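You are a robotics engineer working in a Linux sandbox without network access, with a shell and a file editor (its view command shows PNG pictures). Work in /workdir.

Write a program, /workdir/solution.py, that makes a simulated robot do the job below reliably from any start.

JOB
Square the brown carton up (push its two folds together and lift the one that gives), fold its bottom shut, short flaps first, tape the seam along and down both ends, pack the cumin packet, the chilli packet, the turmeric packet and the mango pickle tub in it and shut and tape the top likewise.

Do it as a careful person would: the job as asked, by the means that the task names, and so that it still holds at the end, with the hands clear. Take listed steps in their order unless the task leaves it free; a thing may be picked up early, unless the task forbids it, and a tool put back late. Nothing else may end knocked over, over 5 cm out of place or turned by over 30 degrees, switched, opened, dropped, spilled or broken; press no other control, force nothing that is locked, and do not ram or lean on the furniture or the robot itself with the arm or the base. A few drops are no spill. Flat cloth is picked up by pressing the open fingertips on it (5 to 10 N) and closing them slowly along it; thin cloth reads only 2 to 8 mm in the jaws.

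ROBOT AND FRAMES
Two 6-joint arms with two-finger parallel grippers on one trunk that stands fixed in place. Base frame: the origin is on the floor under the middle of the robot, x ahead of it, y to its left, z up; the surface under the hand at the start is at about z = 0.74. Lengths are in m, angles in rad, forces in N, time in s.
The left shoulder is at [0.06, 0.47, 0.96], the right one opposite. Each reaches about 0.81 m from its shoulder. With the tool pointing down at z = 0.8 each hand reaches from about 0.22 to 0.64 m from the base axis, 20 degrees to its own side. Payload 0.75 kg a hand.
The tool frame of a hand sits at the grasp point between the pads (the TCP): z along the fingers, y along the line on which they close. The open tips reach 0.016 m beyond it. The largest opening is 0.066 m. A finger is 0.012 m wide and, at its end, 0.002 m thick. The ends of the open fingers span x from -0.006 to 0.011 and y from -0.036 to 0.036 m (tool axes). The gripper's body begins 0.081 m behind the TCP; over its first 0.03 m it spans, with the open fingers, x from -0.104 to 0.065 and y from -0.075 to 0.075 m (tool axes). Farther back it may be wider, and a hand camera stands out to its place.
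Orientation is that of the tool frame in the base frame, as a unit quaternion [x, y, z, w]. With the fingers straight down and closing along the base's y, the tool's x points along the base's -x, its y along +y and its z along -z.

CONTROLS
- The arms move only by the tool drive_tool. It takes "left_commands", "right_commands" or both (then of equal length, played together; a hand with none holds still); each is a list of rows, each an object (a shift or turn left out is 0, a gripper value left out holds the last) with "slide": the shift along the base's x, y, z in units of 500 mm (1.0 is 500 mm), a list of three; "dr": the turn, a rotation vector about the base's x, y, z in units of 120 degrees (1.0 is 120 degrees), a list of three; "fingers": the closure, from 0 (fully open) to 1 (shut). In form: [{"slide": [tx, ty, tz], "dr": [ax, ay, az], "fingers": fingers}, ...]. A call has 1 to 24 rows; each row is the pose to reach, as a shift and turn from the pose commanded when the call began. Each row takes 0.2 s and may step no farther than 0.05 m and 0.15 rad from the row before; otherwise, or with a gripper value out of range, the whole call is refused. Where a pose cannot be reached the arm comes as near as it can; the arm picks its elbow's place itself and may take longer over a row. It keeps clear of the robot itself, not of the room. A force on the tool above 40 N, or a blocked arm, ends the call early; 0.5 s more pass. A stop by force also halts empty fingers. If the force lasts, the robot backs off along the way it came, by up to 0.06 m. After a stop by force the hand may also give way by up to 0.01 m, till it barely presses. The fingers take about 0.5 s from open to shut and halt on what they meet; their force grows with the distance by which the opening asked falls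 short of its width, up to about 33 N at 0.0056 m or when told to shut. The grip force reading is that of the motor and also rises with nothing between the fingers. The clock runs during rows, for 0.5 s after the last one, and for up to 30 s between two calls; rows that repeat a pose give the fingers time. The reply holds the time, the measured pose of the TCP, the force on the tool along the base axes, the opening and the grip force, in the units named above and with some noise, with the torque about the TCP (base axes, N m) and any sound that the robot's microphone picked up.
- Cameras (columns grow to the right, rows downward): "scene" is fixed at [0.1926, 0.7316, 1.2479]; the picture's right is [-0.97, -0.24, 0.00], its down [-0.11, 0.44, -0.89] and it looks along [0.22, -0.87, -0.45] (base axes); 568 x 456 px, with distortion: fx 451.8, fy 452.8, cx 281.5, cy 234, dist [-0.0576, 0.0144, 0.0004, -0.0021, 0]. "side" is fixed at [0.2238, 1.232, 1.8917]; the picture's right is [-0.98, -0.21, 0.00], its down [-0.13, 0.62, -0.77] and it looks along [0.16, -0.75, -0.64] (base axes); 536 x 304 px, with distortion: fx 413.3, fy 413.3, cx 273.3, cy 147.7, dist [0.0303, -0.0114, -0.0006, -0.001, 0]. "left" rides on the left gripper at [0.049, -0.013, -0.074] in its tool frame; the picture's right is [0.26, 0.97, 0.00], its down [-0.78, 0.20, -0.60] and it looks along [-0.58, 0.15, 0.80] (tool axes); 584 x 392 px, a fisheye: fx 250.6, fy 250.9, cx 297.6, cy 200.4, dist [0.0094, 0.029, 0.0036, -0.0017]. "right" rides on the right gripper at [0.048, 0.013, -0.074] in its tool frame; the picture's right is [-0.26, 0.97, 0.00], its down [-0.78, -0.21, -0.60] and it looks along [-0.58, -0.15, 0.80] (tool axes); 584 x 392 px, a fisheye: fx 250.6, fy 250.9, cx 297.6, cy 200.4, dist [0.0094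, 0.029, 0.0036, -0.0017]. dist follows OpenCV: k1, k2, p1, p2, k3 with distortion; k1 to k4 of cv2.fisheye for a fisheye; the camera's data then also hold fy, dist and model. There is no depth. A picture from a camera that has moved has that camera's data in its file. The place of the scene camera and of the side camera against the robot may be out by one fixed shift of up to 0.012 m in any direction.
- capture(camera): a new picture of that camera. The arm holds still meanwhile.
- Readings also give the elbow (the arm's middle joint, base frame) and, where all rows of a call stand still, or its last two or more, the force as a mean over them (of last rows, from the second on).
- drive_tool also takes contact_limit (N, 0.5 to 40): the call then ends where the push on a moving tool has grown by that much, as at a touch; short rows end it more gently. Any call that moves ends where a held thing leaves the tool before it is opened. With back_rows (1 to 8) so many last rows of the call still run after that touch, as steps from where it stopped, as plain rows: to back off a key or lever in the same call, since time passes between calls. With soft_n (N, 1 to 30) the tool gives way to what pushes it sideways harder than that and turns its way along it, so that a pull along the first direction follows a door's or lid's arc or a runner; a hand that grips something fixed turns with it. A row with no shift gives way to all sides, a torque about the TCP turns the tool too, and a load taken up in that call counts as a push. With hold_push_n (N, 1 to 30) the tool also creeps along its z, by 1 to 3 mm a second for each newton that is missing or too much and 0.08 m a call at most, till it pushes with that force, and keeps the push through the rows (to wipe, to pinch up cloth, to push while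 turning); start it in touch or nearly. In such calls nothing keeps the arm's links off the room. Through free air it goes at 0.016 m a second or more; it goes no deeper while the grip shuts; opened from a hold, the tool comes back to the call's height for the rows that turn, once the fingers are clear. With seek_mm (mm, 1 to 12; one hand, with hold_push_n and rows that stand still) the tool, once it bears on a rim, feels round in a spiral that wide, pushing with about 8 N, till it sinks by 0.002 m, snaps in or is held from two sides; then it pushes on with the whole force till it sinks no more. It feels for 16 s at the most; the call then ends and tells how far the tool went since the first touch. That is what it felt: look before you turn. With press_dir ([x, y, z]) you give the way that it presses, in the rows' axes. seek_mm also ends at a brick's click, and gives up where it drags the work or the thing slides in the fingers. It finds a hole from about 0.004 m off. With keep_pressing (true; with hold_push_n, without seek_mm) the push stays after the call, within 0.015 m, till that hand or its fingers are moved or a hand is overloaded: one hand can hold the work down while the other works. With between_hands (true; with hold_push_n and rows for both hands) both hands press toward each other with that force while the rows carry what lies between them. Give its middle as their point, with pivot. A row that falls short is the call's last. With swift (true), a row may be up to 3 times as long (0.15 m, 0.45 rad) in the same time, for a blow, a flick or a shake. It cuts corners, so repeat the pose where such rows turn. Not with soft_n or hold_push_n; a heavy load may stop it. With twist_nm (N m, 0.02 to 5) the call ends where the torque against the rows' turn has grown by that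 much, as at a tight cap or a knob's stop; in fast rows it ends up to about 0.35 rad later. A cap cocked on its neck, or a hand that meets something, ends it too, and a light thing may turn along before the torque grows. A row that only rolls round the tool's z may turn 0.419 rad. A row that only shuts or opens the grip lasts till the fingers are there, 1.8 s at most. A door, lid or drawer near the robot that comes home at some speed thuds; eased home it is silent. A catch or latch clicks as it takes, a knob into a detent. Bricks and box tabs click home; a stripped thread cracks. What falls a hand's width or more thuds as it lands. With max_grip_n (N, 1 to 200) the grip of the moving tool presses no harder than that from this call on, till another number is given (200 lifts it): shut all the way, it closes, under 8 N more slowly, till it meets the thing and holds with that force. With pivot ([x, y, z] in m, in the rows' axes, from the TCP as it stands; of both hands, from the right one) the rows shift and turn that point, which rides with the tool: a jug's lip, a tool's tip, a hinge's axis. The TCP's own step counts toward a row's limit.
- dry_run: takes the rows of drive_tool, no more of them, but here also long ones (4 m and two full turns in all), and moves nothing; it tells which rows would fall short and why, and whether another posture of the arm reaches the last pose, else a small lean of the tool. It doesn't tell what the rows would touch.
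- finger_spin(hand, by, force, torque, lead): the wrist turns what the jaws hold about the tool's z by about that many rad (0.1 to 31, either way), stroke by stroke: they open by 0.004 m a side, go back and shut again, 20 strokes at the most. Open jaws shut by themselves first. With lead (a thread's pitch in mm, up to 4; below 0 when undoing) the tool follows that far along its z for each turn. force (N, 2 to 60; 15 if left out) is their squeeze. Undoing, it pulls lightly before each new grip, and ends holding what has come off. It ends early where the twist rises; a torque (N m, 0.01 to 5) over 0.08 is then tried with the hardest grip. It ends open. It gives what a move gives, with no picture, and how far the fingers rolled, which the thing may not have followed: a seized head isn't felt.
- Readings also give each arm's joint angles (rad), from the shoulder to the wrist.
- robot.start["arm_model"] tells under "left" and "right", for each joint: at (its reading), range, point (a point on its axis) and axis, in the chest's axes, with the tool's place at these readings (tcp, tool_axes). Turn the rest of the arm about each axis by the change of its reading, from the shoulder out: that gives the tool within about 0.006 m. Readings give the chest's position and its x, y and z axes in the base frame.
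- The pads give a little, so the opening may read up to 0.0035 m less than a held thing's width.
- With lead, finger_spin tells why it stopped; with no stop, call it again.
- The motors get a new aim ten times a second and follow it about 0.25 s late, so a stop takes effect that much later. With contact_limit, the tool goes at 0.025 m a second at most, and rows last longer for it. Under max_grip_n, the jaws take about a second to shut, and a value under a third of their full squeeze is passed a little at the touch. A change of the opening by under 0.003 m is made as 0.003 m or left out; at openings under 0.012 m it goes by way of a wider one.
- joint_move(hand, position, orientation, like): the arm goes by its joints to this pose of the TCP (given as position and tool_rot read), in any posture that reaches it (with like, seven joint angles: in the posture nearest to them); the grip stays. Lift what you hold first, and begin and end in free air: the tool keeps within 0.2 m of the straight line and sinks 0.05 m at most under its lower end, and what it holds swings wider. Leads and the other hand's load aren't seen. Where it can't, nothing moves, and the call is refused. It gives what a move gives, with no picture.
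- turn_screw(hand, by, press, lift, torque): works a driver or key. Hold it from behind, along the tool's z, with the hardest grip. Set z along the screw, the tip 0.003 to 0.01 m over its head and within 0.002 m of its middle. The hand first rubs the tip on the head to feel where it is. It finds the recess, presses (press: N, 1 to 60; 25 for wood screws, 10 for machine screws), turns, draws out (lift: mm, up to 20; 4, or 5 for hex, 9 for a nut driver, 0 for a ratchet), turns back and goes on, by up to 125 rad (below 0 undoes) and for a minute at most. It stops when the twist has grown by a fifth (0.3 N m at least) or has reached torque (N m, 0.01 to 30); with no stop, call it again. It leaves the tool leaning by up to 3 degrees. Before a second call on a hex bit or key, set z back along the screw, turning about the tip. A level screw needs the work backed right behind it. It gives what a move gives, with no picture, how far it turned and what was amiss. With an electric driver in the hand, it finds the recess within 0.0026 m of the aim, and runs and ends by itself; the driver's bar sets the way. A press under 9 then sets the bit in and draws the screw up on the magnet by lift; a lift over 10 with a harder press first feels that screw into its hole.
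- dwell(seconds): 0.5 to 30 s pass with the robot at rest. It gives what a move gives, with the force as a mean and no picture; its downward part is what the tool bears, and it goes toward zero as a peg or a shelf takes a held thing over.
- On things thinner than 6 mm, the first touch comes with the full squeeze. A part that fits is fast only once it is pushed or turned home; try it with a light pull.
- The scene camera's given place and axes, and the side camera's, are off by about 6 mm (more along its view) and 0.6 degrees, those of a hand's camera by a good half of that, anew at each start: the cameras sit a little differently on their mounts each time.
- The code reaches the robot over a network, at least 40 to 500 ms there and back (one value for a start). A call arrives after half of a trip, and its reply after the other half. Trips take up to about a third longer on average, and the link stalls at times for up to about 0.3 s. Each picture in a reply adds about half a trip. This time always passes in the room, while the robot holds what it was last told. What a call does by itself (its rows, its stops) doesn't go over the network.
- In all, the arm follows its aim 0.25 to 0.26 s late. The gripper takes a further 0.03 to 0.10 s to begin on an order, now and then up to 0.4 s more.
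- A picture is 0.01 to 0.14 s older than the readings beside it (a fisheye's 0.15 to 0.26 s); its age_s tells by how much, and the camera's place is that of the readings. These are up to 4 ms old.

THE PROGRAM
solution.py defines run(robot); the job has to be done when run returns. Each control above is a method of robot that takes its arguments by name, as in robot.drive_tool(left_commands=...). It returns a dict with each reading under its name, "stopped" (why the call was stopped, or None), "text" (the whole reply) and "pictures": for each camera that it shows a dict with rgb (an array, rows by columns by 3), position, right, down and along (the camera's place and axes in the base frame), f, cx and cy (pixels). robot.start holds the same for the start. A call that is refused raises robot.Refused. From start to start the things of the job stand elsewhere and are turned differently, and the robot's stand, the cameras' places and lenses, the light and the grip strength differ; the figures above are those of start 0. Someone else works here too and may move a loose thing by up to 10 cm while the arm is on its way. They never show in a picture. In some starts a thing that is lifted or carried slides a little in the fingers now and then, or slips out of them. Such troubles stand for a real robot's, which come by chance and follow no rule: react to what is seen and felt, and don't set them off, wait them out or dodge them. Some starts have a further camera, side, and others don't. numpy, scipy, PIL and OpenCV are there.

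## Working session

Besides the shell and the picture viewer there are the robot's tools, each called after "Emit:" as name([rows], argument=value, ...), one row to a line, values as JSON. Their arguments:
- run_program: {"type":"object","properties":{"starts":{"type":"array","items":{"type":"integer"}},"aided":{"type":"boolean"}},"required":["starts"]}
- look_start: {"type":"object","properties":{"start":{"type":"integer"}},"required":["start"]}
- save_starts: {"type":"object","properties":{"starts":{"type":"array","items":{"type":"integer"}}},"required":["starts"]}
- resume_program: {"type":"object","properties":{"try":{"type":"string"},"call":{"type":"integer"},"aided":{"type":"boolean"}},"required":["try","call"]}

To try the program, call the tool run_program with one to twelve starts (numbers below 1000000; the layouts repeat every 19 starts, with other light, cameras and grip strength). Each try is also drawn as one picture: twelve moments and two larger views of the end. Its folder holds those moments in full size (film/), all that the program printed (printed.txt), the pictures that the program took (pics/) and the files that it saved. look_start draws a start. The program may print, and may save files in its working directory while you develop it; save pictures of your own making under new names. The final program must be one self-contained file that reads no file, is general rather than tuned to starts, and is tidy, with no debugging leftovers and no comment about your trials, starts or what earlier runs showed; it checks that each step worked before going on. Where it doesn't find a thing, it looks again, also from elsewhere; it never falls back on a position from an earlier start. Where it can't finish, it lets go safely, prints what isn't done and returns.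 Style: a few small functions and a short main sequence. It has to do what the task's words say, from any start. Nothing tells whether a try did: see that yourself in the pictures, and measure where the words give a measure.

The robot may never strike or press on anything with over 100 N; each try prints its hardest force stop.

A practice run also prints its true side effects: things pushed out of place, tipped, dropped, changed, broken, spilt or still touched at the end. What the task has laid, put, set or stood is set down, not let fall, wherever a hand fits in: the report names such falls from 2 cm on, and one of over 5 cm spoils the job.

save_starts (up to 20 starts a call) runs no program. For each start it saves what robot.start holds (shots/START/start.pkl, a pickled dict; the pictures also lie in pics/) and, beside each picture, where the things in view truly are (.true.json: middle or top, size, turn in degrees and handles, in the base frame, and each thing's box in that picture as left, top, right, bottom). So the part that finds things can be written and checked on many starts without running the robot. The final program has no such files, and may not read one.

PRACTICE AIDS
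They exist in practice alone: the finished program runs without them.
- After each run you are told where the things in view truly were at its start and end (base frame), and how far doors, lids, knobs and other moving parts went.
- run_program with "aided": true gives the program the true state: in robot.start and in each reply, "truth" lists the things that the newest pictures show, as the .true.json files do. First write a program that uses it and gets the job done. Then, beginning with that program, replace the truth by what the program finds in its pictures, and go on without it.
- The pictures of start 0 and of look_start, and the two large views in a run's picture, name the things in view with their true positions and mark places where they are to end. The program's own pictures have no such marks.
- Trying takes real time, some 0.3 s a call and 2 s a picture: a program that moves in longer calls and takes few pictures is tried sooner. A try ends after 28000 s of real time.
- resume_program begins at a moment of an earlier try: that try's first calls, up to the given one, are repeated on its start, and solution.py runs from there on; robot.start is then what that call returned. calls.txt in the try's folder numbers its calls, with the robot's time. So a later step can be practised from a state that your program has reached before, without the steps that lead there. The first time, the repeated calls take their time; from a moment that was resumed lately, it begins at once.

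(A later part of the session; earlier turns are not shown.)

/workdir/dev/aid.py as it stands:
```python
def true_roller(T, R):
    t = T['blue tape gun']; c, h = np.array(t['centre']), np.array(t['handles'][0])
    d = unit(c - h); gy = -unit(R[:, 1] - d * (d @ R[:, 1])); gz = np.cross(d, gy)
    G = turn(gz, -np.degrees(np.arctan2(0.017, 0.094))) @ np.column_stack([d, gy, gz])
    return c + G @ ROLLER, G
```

Emit:
run_program(starts=[4,1,6,18,3,7], aided=true)

```text
start 4: the program ran to its end; ended at 22 s after 9 calls; force stops 0; side effects: none; picture: runs/053_start4/film.png
truly, at the start (base frame, m): brown carton middle [0.324, 0.039, 0.742], turned -80.0 degrees; cumin packet middle [0.566, 0.149, 0.758], turned -139.0 degrees; brown carton inside top [0.28, 0.032, 0.818], turned -80.0 degrees; chilli packet middle [0.566, 0.027, 0.758], turned -84.0 degrees; turmeric packet middle [0.535, -0.048, 0.758], turned -87.0 degrees; mango pickle tub middle [0.61, -0.126, 0.774], turned 177.0 degrees; brown carton back wall middle [0.349, -0.108, 0.751], turned to 178.0 degrees (shut 90.0, open 0.0); brown carton back bottom flap middle [0.261, -0.123, 0.751], turned to 0.0 degrees (shut 90.0, open 0.0); brown carton back top flap middle [0.437, -0.093, 0.751], turned to 0.0 degrees (shut 90.0, open 0.0); brown carton front bottom flap middle [0.236, 0.024, 0.742], turned to 0.0 degrees (shut 90.0, open 0.0); brown carton left wall middle [0.319, 0.069, 0.748], turned to 2.0 degrees (shut 90.0, open 0.0); brown carton left bottom flap middle [0.235, 0.055, 0.748], turned to 0.0 degrees (shut 90.0, open 0.0); brown carton front top flap middle [0.411, 0.054, 0.742], turned to 0.0 degrees (shut 90.0, open 0.0); blue tape gun middle [0.453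, -0.262, 0.769], turned -3.0 degrees; brown carton left top flap middle [0.402, 0.083, 0.748], turned to 0.0 degrees (shut 90.0, open 0.0)
truly, at the end (base frame, m): brown carton middle [0.324, 0.039, 0.742], turned -80.0 degrees; cumin packet middle [0.566, 0.149, 0.758], turned -139.0 degrees; brown carton inside top [0.28, 0.032, 0.818], turned -80.0 degrees; chilli packet middle [0.566, 0.027, 0.758], turned -84.0 degrees; turmeric packet middle [0.535, -0.048, 0.758], turned -87.0 degrees; mango pickle tub middle [0.61, -0.126, 0.774], turned 177.0 degrees; brown carton left wall middle [0.319, 0.069, 0.748], turned to 2.0 degrees (shut 90.0, open 0.0); brown carton back bottom flap middle [0.261, -0.123, 0.751], turned to 0.0 degrees (shut 90.0, open 0.0); brown carton back wall middle [0.349, -0.108, 0.751], turned to 178.0 degrees (shut 90.0, open 0.0); brown carton left bottom flap middle [0.235, 0.055, 0.748], turned to 0.0 degrees (shut 90.0, open 0.0); brown carton left top flap middle [0.402, 0.083, 0.748], turned to 0.0 degrees (shut 90.0, open 0.0); brown carton front bottom flap middle [0.236, 0.024, 0.742], turned to 0.0 degrees (shut 90.0, open 0.0); brown carton front top flap middle [0.411, 0.054, 0.742], turned to 0.0 degrees (shut 90.0, open 0.0); brown carton back top flap middle [0.437, -0.093, 0.751], turned to 0.0 degrees (shut 90.0, open 0.0); blue tape gun middle [0.453, -0.262, 0.769], turned -3.0 degrees
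truly, parts that move: brown carton back wall turns from 90 (shut) to 0 (open) degrees: 178 at the start, 178 to 178 on the way, 178 at the end; brown carton back bottom flap turns from 90 (shut) to 0 (open) degrees: 0 at the start, 0 to 0 on the way, 0 at the end; brown carton back top flap turns from 90 (shut) to 0 (open) degrees: 0 at the start, 0 to 0 on the way, 0 at the end; brown carton front bottom flap turns from 90 (shut) to 0 (open) degrees: 0 at the start, 0 to 0 on the way, 0 at the end; brown carton left wall turns from 90 (shut) to 0 (open) degrees: 2 at the start, 2 to 2 on the way, 2 at the end; brown carton left bottom flap turns from 90 (shut) to 0 (open) degrees: 0 at the start, 0 to 0 on the way, 0 at the end; brown carton front top flap turns from 90 (shut) to 0 (open) degrees: 0 at the start, 0 to 0 on the way, 0 at the end; brown carton left top flap turns from 90 (shut) to 0 (open) degrees: 0 at the start, 0 to 0 on the way, 0 at the end
, line 1240, in square
    calibrate(rig, flat)
    ~~~~~~~~~^^^^^^^^^^^
  File "solution.py", line 766, in calibrate
    locate(rig, flat)
    ~~~~~~^^^^^^^^^^^
  File "solution.py", line 760, in locate
    raise Failed(f'the {thing.name} was not found')
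<run_path>.Failed: the carton was not found

start 1: the program ran to its end; ended at 230 s after 112 calls; force stops 0; side effects: none; picture: runs/053_start1/film.png
truly, at the start (base frame, m): brown carton middle [0.385, 0.07, 0.742], turned -90.0 degrees; cumin packet middle [0.585, 0.12, 0.758], turned -87.0 degrees; brown carton inside top [0.34, 0.07, 0.818], turned -90.0 degrees; chilli packet middle [0.585, 0.037, 0.758], turned -89.0 degrees; turmeric packet middle [0.585, -0.047, 0.758], turned -93.0 degrees; mango pickle tub middle [0.578, -0.144, 0.774], turned -76.0 degrees; brown carton back bottom flap middle [0.296, -0.08, 0.751], turned to 0.0 degrees (shut 90.0, open 0.0); brown carton back wall middle [0.385, -0.08, 0.751], turned to 178.0 degrees (shut 90.0, open 0.0); brown carton right bottom flap middle [0.3, -0.11, 0.744], turned to -0.0 degrees (shut 90.0, open 0.0); brown carton right wall middle [0.385, -0.11, 0.744], turned to 2.0 degrees (shut 90.0, open 0.0); brown carton back top flap middle [0.474, -0.08, 0.751], turned to 0.0 degrees (shut 90.0, open 0.0); blue tape gun middle [0.419, -0.267, 0.769], turned 0.0 degrees; brown carton front bottom flap middle [0.296, 0.07, 0.742], turned to 0.0 degrees (shut 90.0, open 0.0); brown carton left bottom flap middle [0.3, 0.1, 0.748], turned to 0.0 degrees (shut 90.0, open 0.0); brown carton left wall middle [0.385, 0.1, 0.748], turned to 2.0 degrees (shut 90.0, open 0.0); brown carton front top flap middle [0.474, 0.07, 0.742], turned to 0.0 degrees (shut 90.0, open 0.0)
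truly, at the end (base frame, m): brown carton middle [0.243, 0.087, 0.866], turned -90.0 degrees; cumin packet middle [0.585, 0.12, 0.758], turned -87.0 degrees; brown carton inside top [0.32, 0.087, 0.911], turned -90.0 degrees; chilli packet middle [0.585, 0.037, 0.758], turned -89.0 degrees; turmeric packet middle [0.585, -0.047, 0.758], turned -93.0 degrees; mango pickle tub middle [0.578, -0.144, 0.774], turned -76.0 degrees; brown carton front bottom flap middle [0.243, 0.087, 0.955], turned to 0.1 degrees (shut 90.0, open 0.0); brown carton right bottom flap middle [0.321, 0.016, 0.92], turned to 80.5 degrees (shut 90.0, open 0.0); brown carton left bottom flap middle [0.319, 0.155, 0.92], turned to 79.3 degrees (shut 90.0, open 0.0); brown carton back bottom flap middle [0.397, 0.084, 0.955], turned to 0.0 degrees (shut 90.0, open 0.0); brown carton right wall middle [0.32, -0.021, 0.866], turned to 88.6 degrees (shut 90.0, open 0.0); brown carton left wall middle [0.32, 0.193, 0.866], turned to 88.6 degrees (shut 90.0, open 0.0); brown carton back wall middle [0.397, 0.084, 0.866], turned to 91.4 degrees (shut 90.0, open 0.0); brown carton right top flap middle [0.32, -0.021, 0.782], turned to 0.0 degrees (shut 90.0, open 0.0); brown carton left top flap middle [0.32, 0.193, 0.782], turned to -0.0 degrees (shut 90.0, open 0.0); brown carton front top flap middle [0.244, 0.087, 0.778], turned to 1.1 degrees (shut 90.0, open 0.0)
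truly, parts that move: brown carton back bottom flap turns from 90 (shut) to 0 (open) degrees: 0 at the start, 0 to 0 on the way, 0 at the end; brown carton back wall turns from 90 (shut) to 0 (open) degrees: 178 at the start, 45 to 178 on the way, 91.4 at the end; brown carton right bottom flap turns from 90 (shut) to 0 (open) degrees: -0 at the start, -0 to 133.2 on the way, 80.5 at the end; brown carton right wall turns from 90 (shut) to 0 (open) degrees: 2 at the start, 2 to 135 on the way, 88.6 at the end; brown carton back top flap turns from 90 (shut) to 0 (open) degrees: 0 at the start, 0 to 1.2 on the way, 0.3 at the end; brown carton front bottom flap turns from 90 (shut) to 0 (open) degrees: 0 at the start, 0 to 0.1 on the way, 0.1 at the end; brown carton left bottom flap turns from 90 (shut) to 0 (open) degrees: 0 at the start, 0 to 131.9 on the way, 79.3 at the end; brown carton left wall turns from 90 (shut) to 0 (open) degrees: 2 at the start, 2 to 135 on the way, 88.6 at the end
s(rig, box), lambda: min(box.flaps[1::2]) > 35, box)
    ~~~~~~^^^^^^^^^^^^^^^^^^^^^^^^^^^^^^^^^^^^^^^^^^^^^^^^^^^^^^^^^^^^^^^^^^^^^^^^^^^^^^^^^^^^^^^^^^^^^^^^^^^^^^^^^
  File "solution.py", line 1224, in ensure
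    raise Failed(f'could not {what}')
<run_path>.Failed: could not fold the short flaps

start 6: the program ran to its end; ended at 531 s after 243 calls; force stops 0; side effects: none; picture: runs/053_start6/film.png
truly, at the start (base frame, m): cumin packet middle [0.656, 0.211, 0.758], turned -87.0 degrees; brown carton inside top [0.337, 0.165, 0.818], turned -86.0 degrees; chilli packet middle [0.622, 0.136, 0.758], turned -97.0 degrees; turmeric packet middle [0.589, 0.006, 0.758], turned -173.0 degrees; mango pickle tub middle [0.582, 0.294, 0.774], turned 81.0 degrees; brown carton left wall middle [0.38, 0.198, 0.748], turned to 2.0 degrees (shut 90.0, open 0.0); brown carton left top flap middle [0.464, 0.204, 0.748], turned to 0.0 degrees (shut 90.0, open 0.0); brown carton left bottom flap middle [0.295, 0.192, 0.748], turned to 0.0 degrees (shut 90.0, open 0.0); brown carton back bottom flap middle [0.303, 0.013, 0.751], turned to 0.0 degrees (shut 90.0, open 0.0); brown carton front top flap middle [0.47, 0.174, 0.742], turned to 0.0 degrees (shut 90.0, open 0.0); brown carton front bottom flap middle [0.293, 0.162, 0.742], turned to 0.0 degrees (shut 90.0, open 0.0); brown carton back wall middle [0.392, 0.019, 0.751], turned to 178.0 degrees (shut 90.0, open 0.0); brown carton back top flap middle [0.48, 0.024, 0.751], turned to 0.0 degrees (shut 90.0, open 0.0); blue tape gun middle [0.464, -0.166, 0.769], turned 3.0 degrees
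truly, at the end (base frame, m): brown carton middle [0.32, 0.117, 0.866], turned 168.0 degrees; cumin packet middle [0.656, 0.211, 0.758], turned -87.0 degrees; brown carton inside top [0.304, 0.042, 0.911], turned 168.0 degrees; chilli packet middle [0.622, 0.136, 0.758], turned -97.0 degrees; turmeric packet middle [0.589, 0.006, 0.758], turned -173.0 degrees; mango pickle tub middle [0.582, 0.294, 0.774], turned 81.0 degrees; brown carton back bottom flap middle [0.301, 0.003, 0.917], turned to 90.2 degrees (shut 90.0, open 0.0); brown carton left bottom flap middle [0.373, 0.026, 0.913], turned to 90.0 degrees (shut 90.0, open 0.0); brown carton back wall middle [0.293, -0.034, 0.866], turned to 88.5 degrees (shut 90.0, open 0.0); brown carton front bottom flap middle [0.312, 0.08, 0.917], turned to 90.3 degrees (shut 90.0, open 0.0); brown carton right bottom flap middle [0.239, 0.056, 0.913], turned to 90.0 degrees (shut 90.0, open 0.0); brown carton left wall middle [0.411, 0.02, 0.866], turned to 91.5 degrees (shut 90.0, open 0.0); brown carton right wall middle [0.202, 0.063, 0.866], turned to 91.5 degrees (shut 90.0, open 0.0); brown carton back top flap middle [0.293, -0.031, 0.778], turned to 4.3 degrees (shut 90.0, open 0.0); brown carton left top flap middle [0.411, 0.02, 0.781], turned to 0.0 degrees (shut 90.0, open 0.0); blue tape gun middle [0.467, -0.196, 0.77], turned 4.0 degrees
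truly, parts that move: brown carton left wall turns from 90 (shut) to 0 (open) degrees: 2 at the start, 2 to 135 on the way, 91.5 at the end; brown carton left top flap turns from 90 (shut) to 0 (open) degrees: 0 at the start, 0 to 0 on the way, 0 at the end; brown carton left bottom flap turns from 90 (shut) to 0 (open) degrees: 0 at the start, 0 to 132.4 on the way, 90 at the end; brown carton back bottom flap turns from 90 (shut) to 0 (open) degrees: 0 at the start, -0.3 to 90.3 on the way, 90.2 at the end; brown carton front top flap turns from 90 (shut) to 0 (open) degrees: 0 at the start, -3 to 2.2 on the way, 0.8 at the end; brown carton front bottom flap turns from 90 (shut) to 0 (open) degrees: 0 at the start, -1.3 to 90.3 on the way, 90.3 at the end; brown carton back wall turns from 90 (shut) to 0 (open) degrees: 178 at the start, 45 to 178 on the way, 88.5 at the end; brown carton back top flap turns from 90 (shut) to 0 (open) degrees: 0 at the start, -0.3 to 15.4 on the way, 4.3 at the end
tape the seam: the tape gun is not where it was
olution.py", line 1297, in tape
    ensure(rig, 'tape the seam', step, lambda: is_taped(rig, box), box)
    ~~~~~~^^^^^^^^^^^^^^^^^^^^^^^^^^^^^^^^^^^^^^^^^^^^^^^^^^^^^^^^^^^^^
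  File "solution.py", line 1224, in ensure
    raise Failed(f'could not {what}')
<run_path>.Failed: could not tape the seam

start 18: the program ran to its end; ended at 227 s after 119 calls; force stops 0; side effects: none; picture: runs/053_start18/film.png
truly, at the start (base frame, m): cumin packet middle [0.578, 0.107, 0.758], turned -21.0 degrees; brown carton inside top [0.34, 0.02, 0.818], turned -90.0 degrees; chilli packet middle [0.585, -0.013, 0.758], turned -89.0 degrees; turmeric packet middle [0.555, -0.17, 0.758], turned -172.0 degrees; mango pickle tub middle [0.634, -0.178, 0.774], turned -35.0 degrees; brown carton back bottom flap middle [0.296, -0.13, 0.751], turned to 0.0 degrees (shut 90.0, open 0.0); brown carton back wall middle [0.385, -0.13, 0.751], turned to 178.0 degrees (shut 90.0, open 0.0); brown carton right bottom flap middle [0.3, -0.16, 0.744], turned to -0.0 degrees (shut 90.0, open 0.0); brown carton right wall middle [0.385, -0.16, 0.744], turned to 2.0 degrees (shut 90.0, open 0.0); brown carton back top flap middle [0.474, -0.13, 0.751], turned to 0.0 degrees (shut 90.0, open 0.0); brown carton left bottom flap middle [0.3, 0.05, 0.748], turned to 0.0 degrees (shut 90.0, open 0.0); brown carton front bottom flap middle [0.296, 0.02, 0.742], turned to 0.0 degrees (shut 90.0, open 0.0); brown carton left wall middle [0.385, 0.05, 0.748], turned to 2.0 degrees (shut 90.0, open 0.0); blue tape gun middle [0.419, -0.317, 0.769], turned 0.0 degrees; brown carton front top flap middle [0.474, 0.02, 0.742], turned to 0.0 degrees (shut 90.0, open 0.0); brown carton left top flap middle [0.47, 0.05, 0.748], turned to 0.0 degrees (shut 90.0, open 0.0)
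truly, at the end (base frame, m): brown carton middle [0.242, 0.044, 0.866], turned -90.0 degrees; cumin packet middle [0.578, 0.107, 0.758], turned -21.0 degrees; brown carton inside top [0.319, 0.044, 0.911], turned -90.0 degrees; chilli packet middle [0.585, -0.013, 0.758], turned -89.0 degrees; turmeric packet middle [0.555, -0.17, 0.758], turned -172.0 degrees; mango pickle tub middle [0.634, -0.178, 0.774], turned -35.0 degrees; brown carton front bottom flap middle [0.242, 0.044, 0.955], turned to 0.1 degrees (shut 90.0, open 0.0); brown carton right bottom flap middle [0.32, -0.029, 0.92], turned to 80.2 degrees (shut 90.0, open 0.0); brown carton left bottom flap middle [0.318, 0.11, 0.92], turned to 80.5 degrees (shut 90.0, open 0.0); brown carton back bottom flap middle [0.396, 0.037, 0.955], turned to 0.0 degrees (shut 90.0, open 0.0); brown carton right wall middle [0.319, -0.066, 0.866], turned to 87.4 degrees (shut 90.0, open 0.0); brown carton left wall middle [0.32, 0.147, 0.866], turned to 87.4 degrees (shut 90.0, open 0.0); brown carton back wall middle [0.396, 0.037, 0.866], turned to 92.6 degrees (shut 90.0, open 0.0); brown carton right top flap middle [0.319, -0.066, 0.782], turned to 0.0 degrees (shut 90.0, open 0.0); brown carton left top flap middle [0.32, 0.147, 0.782], turned to -0.0 degrees (shut 90.0, open 0.0); brown carton front top flap middle [0.243, 0.044, 0.778], turned to 1.1 degrees (shut 90.0, open 0.0)
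truly, parts that move: brown carton back bottom flap turns from 90 (shut) to 0 (open) degrees: 0 at the start, 0 to 0 on the way, 0 at the end; brown carton back wall turns from 90 (shut) to 0 (open) degrees: 178 at the start, 45 to 178 on the way, 92.6 at the end; brown carton right bottom flap turns from 90 (shut) to 0 (open) degrees: -0 at the start, -0 to 133.3 on the way, 80.2 at the end; brown carton right wall turns from 90 (shut) to 0 (open) degrees: 2 at the start, 2 to 135 on the way, 87.4 at the end; brown carton back top flap turns from 90 (shut) to 0 (open) degrees: 0 at the start, -0.1 to 1.5 on the way, 0.4 at the end; brown carton left bottom flap turns from 90 (shut) to 0 (open) degrees: 0 at the start, 0 to 133.3 on the way, 80.5 at the end; brown carton front bottom flap turns from 90 (shut) to 0 (open) degrees: 0 at the start, 0 to 0.1 on the way, 0.1 at the end; brown carton left wall turns from 90 (shut) to 0 (open) degrees: 2 at the start, 2 to 135 on the way, 87.4 at the end
s(rig, box), lambda: min(box.flaps[1::2]) > 35, box)
    ~~~~~~^^^^^^^^^^^^^^^^^^^^^^^^^^^^^^^^^^^^^^^^^^^^^^^^^^^^^^^^^^^^^^^^^^^^^^^^^^^^^^^^^^^^^^^^^^^^^^^^^^^^^^^^^
  File "solution.py", line 1224, in ensure
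    raise Failed(f'could not {what}')
<run_path>.Failed: could not fold the short flaps

start 3: the program ran to its end; ended at 317 s after 178 calls; force stops 1, the hardest at 46 N; side effects: none; picture: runs/053_start3/film.png
truly, at the start (base frame, m): brown carton middle [0.395, 0.065, 0.742], turned -116.0 degrees; cumin packet middle [0.609, 0.124, 0.758], turned -64.0 degrees; brown carton inside top [0.354, 0.084, 0.818], turned -116.0 degrees; chilli packet middle [0.612, 0.04, 0.758], turned -90.0 degrees; turmeric packet middle [0.612, -0.037, 0.758], turned -84.0 degrees; mango pickle tub middle [0.64, -0.13, 0.774], turned 52.0 degrees; brown carton back wall middle [0.329, -0.07, 0.751], turned to 178.0 degrees (shut 90.0, open 0.0); brown carton back top flap middle [0.409, -0.109, 0.751], turned to 0.0 degrees (shut 90.0, open 0.0); brown carton right bottom flap middle [0.24, -0.06, 0.744], turned to -0.0 degrees (shut 90.0, open 0.0); brown carton back bottom flap middle [0.249, -0.032, 0.751], turned to 0.0 degrees (shut 90.0, open 0.0); blue tape gun middle [0.421, -0.26, 0.769], turned 4.0 degrees; brown carton left bottom flap middle [0.331, 0.129, 0.748], turned to 0.0 degrees (shut 90.0, open 0.0); brown carton front bottom flap middle [0.315, 0.103, 0.742], turned to 0.0 degrees (shut 90.0, open 0.0); brown carton front top flap middle [0.475, 0.026, 0.742], turned to 0.0 degrees (shut 90.0, open 0.0); brown carton left wall middle [0.408, 0.092, 0.748], turned to 2.0 degrees (shut 90.0, open 0.0); brown carton left top flap middle [0.484, 0.055, 0.748], turned to 0.0 degrees (shut 90.0, open 0.0)
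truly, at the end (base frame, m): brown carton middle [0.445, 0.196, 0.866], turned 167.0 degrees; cumin packet middle [0.609, 0.124, 0.758], turned -64.0 degrees; brown carton inside top [0.428, 0.121, 0.911], turned 167.0 degrees; chilli packet middle [0.612, 0.04, 0.758], turned -90.0 degrees; turmeric packet middle [0.699, -0.018, 0.758], turned -81.0 degrees; mango pickle tub middle [0.64, -0.13, 0.774], turned 52.0 degrees; brown carton back bottom flap middle [0.416, 0.071, 0.945], turned to 42.1 degrees (shut 90.0, open 0.0); brown carton back wall middle [0.411, 0.047, 0.866], turned to 90.2 degrees (shut 90.0, open 0.0); brown carton right bottom flap middle [0.361, 0.137, 0.916], turned to 86.3 degrees (shut 90.0, open 0.0); brown carton right wall middle [0.324, 0.145, 0.866], turned to 89.8 degrees (shut 90.0, open 0.0); brown carton back top flap middle [0.412, 0.051, 0.778], turned to 6.5 degrees (shut 90.0, open 0.0); brown carton left bottom flap middle [0.495, 0.106, 0.916], turned to 86.1 degrees (shut 90.0, open 0.0); brown carton front bottom flap middle [0.442, 0.181, 0.952], turned to 23.4 degrees (shut 90.0, open 0.0); brown carton right top flap middle [0.323, 0.146, 0.781], turned to -1.4 degrees (shut 90.0, open 0.0); brown carton left wall middle [0.532, 0.098, 0.866], turned to 89.8 degrees (shut 90.0, open 0.0); duster middle [0.483, -0.534, 0.76], its own corners [[0.441, -0.571, 0.744], [0.397, -0.514, 0.756], [0.572, -0.511, 0.744], [0.546, -0.57, 0.745]], 24% lying open
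truly, parts that move: brown carton back wall turns from 90 (shut) to 0 (open) degrees: 178 at the start, 45 to 178 on the way, 90.2 at the end; brown carton back top flap turns from 90 (shut) to 0 (open) degrees: 0 at the start, -0.4 to 18.6 on the way, 6.5 at the end; brown carton right bottom flap turns from 90 (shut) to 0 (open) degrees: -0 at the start, -0 to 132.7 on the way, 86.3 at the end; brown carton back bottom flap turns from 90 (shut) to 0 (open) degrees: 0 at the start, -0.7 to 90.4 on the way, 42.1 at the end; brown carton left bottom flap turns from 90 (shut) to 0 (open) degrees: 0 at the start, 0 to 131.3 on the way, 86.1 at the end; brown carton front bottom flap turns from 90 (shut) to 0 (open) degrees: 0 at the start, -1 to 48.1 on the way, 23.4 at the end; brown carton front top flap turns from 90 (shut) to 0 (open) degrees: 0 at the start, -5.3 to 5.9 on the way, 1.3 at the end; brown carton left wall turns from 90 (shut) to 0 (open) degrees: 2 at the start, 2 to 135 on the way, 89.8 at the end
tape the seam: stopped in row 6 (left hand): the force on the tool passed its limit at 46 N (the readings are from after the stop); the commanded pose is now the measured one
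^^^^^^^^^^^
  File "solution.py", line 1216, in ensure
    step()
    ~~~~^^
  File "solution.py", line 1289, in step
    locate(rig, gun)
    ~~~~~~^^^^^^^^^^
  File "solution.py", line 760, in locate
    raise Failed(f'the {thing.name} was not found')
<run_path>.Failed: the tape gun was not found

start 7: the program ran to its end; ended at 557 s after 278 calls; force stops 0; side effects: none; picture: runs/053_start7/film.png
truly, at the start (base frame, m): brown carton middle [0.385, 0.17, 0.742], turned -90.0 degrees; cumin packet middle [0.66, 0.272, 0.758], turned 174.0 degrees; brown carton inside top [0.34, 0.17, 0.818], turned -90.0 degrees; chilli packet middle [0.571, 0.189, 0.758], turned -115.0 degrees; turmeric packet middle [0.636, 0.065, 0.758], turned 107.0 degrees; mango pickle tub middle [0.633, -0.111, 0.774], turned 52.0 degrees; mister bottle middle [0.34, -0.688, 0.81], turned -90.0 degrees; mister pump middle [0.36, -0.835, 0.817], turned -90.0 degrees; mister board middle [0.325, -0.75, 0.786], turned -90.0 degrees; brown carton left wall middle [0.385, 0.2, 0.748], turned to 2.0 degrees (shut 90.0, open 0.0); brown carton left top flap middle [0.47, 0.2, 0.748], turned to 0.0 degrees (shut 90.0, open 0.0); brown carton left bottom flap middle [0.3, 0.2, 0.748], turned to 0.0 degrees (shut 90.0, open 0.0); orange tray middle [0.535, -0.75, 0.757], turned -90.0 degrees; brown carton front top flap middle [0.474, 0.17, 0.742], turned to 0.0 degrees (shut 90.0, open 0.0); brown carton front bottom flap middle [0.296, 0.17, 0.742], turned to 0.0 degrees (shut 90.0, open 0.0); duster middle [0.483, -0.434, 0.76], its own corners [[0.441, -0.471, 0.744], [0.397, -0.413, 0.756], [0.572, -0.41, 0.744], [0.546, -0.47, 0.745]], 24% lying open
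truly, at the end (base frame, m): brown carton middle [0.329, 0.126, 0.866], turned 167.0 degrees; cumin packet middle [0.66, 0.272, 0.758], turned 174.0 degrees; brown carton inside top [0.312, 0.051, 0.911], turned 167.0 degrees; chilli packet middle [0.571, 0.189, 0.758], turned -115.0 degrees; turmeric packet middle [0.636, 0.065, 0.758], turned 107.0 degrees; mango pickle tub middle [0.633, -0.111, 0.774], turned 52.0 degrees; brown carton back bottom flap middle [0.3, 0.014, 0.917], turned to 90.2 degrees (shut 90.0, open 0.0); brown carton left bottom flap middle [0.377, 0.037, 0.913], turned to 90.0 degrees (shut 90.0, open 0.0); brown carton back wall middle [0.291, -0.023, 0.866], turned to 91.7 degrees (shut 90.0, open 0.0); brown carton front bottom flap middle [0.321, 0.089, 0.917], turned to 90.3 degrees (shut 90.0, open 0.0); brown carton right bottom flap middle [0.243, 0.065, 0.913], turned to 90.0 degrees (shut 90.0, open 0.0); brown carton left wall middle [0.414, 0.028, 0.866], turned to 88.3 degrees (shut 90.0, open 0.0); brown carton right wall middle [0.206, 0.075, 0.866], turned to 88.3 degrees (shut 90.0, open 0.0); brown carton back top flap middle [0.292, -0.019, 0.778], turned to 5.7 degrees (shut 90.0, open 0.0); brown carton left top flap middle [0.415, 0.028, 0.781], turned to 0.0 degrees (shut 90.0, open 0.0); blue tape gun middle [0.415, -0.195, 0.77], turned 2.0 degrees
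truly, parts that move: brown carton left wall turns from 90 (shut) to 0 (open) degrees: 2 at the start, 2 to 135 on the way, 88.3 at the end; brown carton left top flap turns from 90 (shut) to 0 (open) degrees: 0 at the start, 0 to 0 on the way, 0 at the end; brown carton left bottom flap turns from 90 (shut) to 0 (open) degrees: 0 at the start, 0 to 131 on the way, 90 at the end; brown carton front top flap turns from 90 (shut) to 0 (open) degrees: 0 at the start, -3.4 to 1.3 on the way, 0.3 at the end; brown carton front bottom flap turns from 90 (shut) to 0 (open) degrees: 0 at the start, -0.8 to 90.3 on the way, 90.3 at the end; brown carton back wall turns from 90 (shut) to 0 (open) degrees: 178 at the start, 45 to 178 on the way, 91.7 at the end; brown carton back bottom flap turns from 90 (shut) to 0 (open) degrees: 0 at the start, -1 to 90.3 on the way, 90.2 at the end; brown carton back top flap turns from 90 (shut) to 0 (open) degrees: 0 at the start, -0.2 to 16.6 on the way, 5.7 at the end
olution.py", line 1297, in tape
    ensure(rig, 'tape the seam', step, lambda: is_taped(rig, box), box)
    ~~~~~~^^^^^^^^^^^^^^^^^^^^^^^^^^^^^^^^^^^^^^^^^^^^^^^^^^^^^^^^^^^^^
  File "solution.py", line 1224, in ensure
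    raise Failed(f'could not {what}')
<run_path>.Failed: could not tape the seam
```

```bash
cd /workdir; ls; ls -d runs/* tries/* 2>/dev/null | tail -12; cat mk.sh l.sh; wc -l src/*.py dev/*.py
```

```text
__pycache__
dev
l.sh
mk.sh
pics
runs
shots
solution.py
src
start0
tmp
v.sh
runs/047_start4
runs/048_start4
runs/049_start4
runs/050_start4
runs/051_start4
runs/052_start4
runs/053_start1
runs/053_start18
runs/053_start3
runs/053_start4
runs/053_start6
runs/053_start7
#!/bin/bash
# mk.sh [-r RUN CALL] files...
cd /workdir; RES=""
if [ "$1" = "-r" ]; then RES=$(python3 - "$2" "$3" <<'PY'
import sys,pickle,base64,glob
n=int(sys.argv[2]); L=pickle.load(open(f'runs/{sys.argv[1]}/log.pkl','rb'))
e=[e for e in L if e['n']<=n and 'state' in e][-1]
print(f"RESUME = ({n}, {base64.b64encode(pickle.dumps((e['state'],e['memo'],e['TRUTH'])))!r})")
PY
); shift 3; fi
{ cat src/[0-8]*.py dev/dbg.py dev/aid.py "$@"; echo "$RES"; } > solution.py; python3 -m py_compile solution.py; date
#!/bin/bash
# l.sh [run] [n] : compact log
cd /workdir; date; for r in $(ls -d runs/${1:-$(ls runs | tail -1 | cut -c1-3)}*); do echo $r; cat $r/note.txt 2>/dev/null; [ "${2:-40}" != 0 ] && tail -n ${2:-40} $r/say.txt | sed -E 's/([LR]) \[[^]]*\]/\1/g; s/; the commanded pose is now the measured one//' | cut -c1-220; done; true
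   364 src/10_motion.py
   157 src/20_camera.py
   254 src/30_things.py
   112 src/40_squaring.py
   100 src/50_closing.py
    79 src/60_taping.py
   143 src/70_packing.py
   132 src/80_job.py
     5 dev/aid.py
    33 dev/base0.py
    33 dev/cal.py
    28 dev/cal2.py
    26 dev/cal3.py
    33 dev/cam.py
    86 dev/dbg.py
    22 dev/e1.py
    27 dev/e10.py
     4 dev/e11.py
     6 dev/e12.py
     6 dev/e13.py
    13 dev/e14.py
    17 dev/e15.py
     9 dev/e16.py
    24 dev/e17.py
    33 dev/e18.py
    18 dev/e19.py
    23 dev/e2.py
     4 dev/e20.py
     7 dev/e21.py
    20 dev/e22.py
    11 dev/e23.py
     8 dev/e24.py
    10 dev/e25.py
    11 dev/e26.py
     7 dev/e27.py
    16 dev/e28.py
    19 dev/e29.py
    15 dev/e3.py
    34 dev/e4.py
    13 dev/e5.py
    23 dev/e6.py
    24 dev/e7.py
    31 dev/e8.py
    23 dev/e9.py
    85 dev/fake.py
    47 dev/fit_sag.py
     1 dev/full.py
    28 dev/geo.py
     5 dev/h.py
    34 dev/h2.py
    46 dev/kin.py
    19 dev/kp.py
    15 dev/mont.py
   107 dev/off.py
    30 dev/reach.py
    69 dev/rig.py
    97 dev/s1.py
   100 dev/s2.py
    28 dev/s3.py
    29 dev/s4.py
    51 dev/s5.py
    45 dev/s6.py
  2899 total
```

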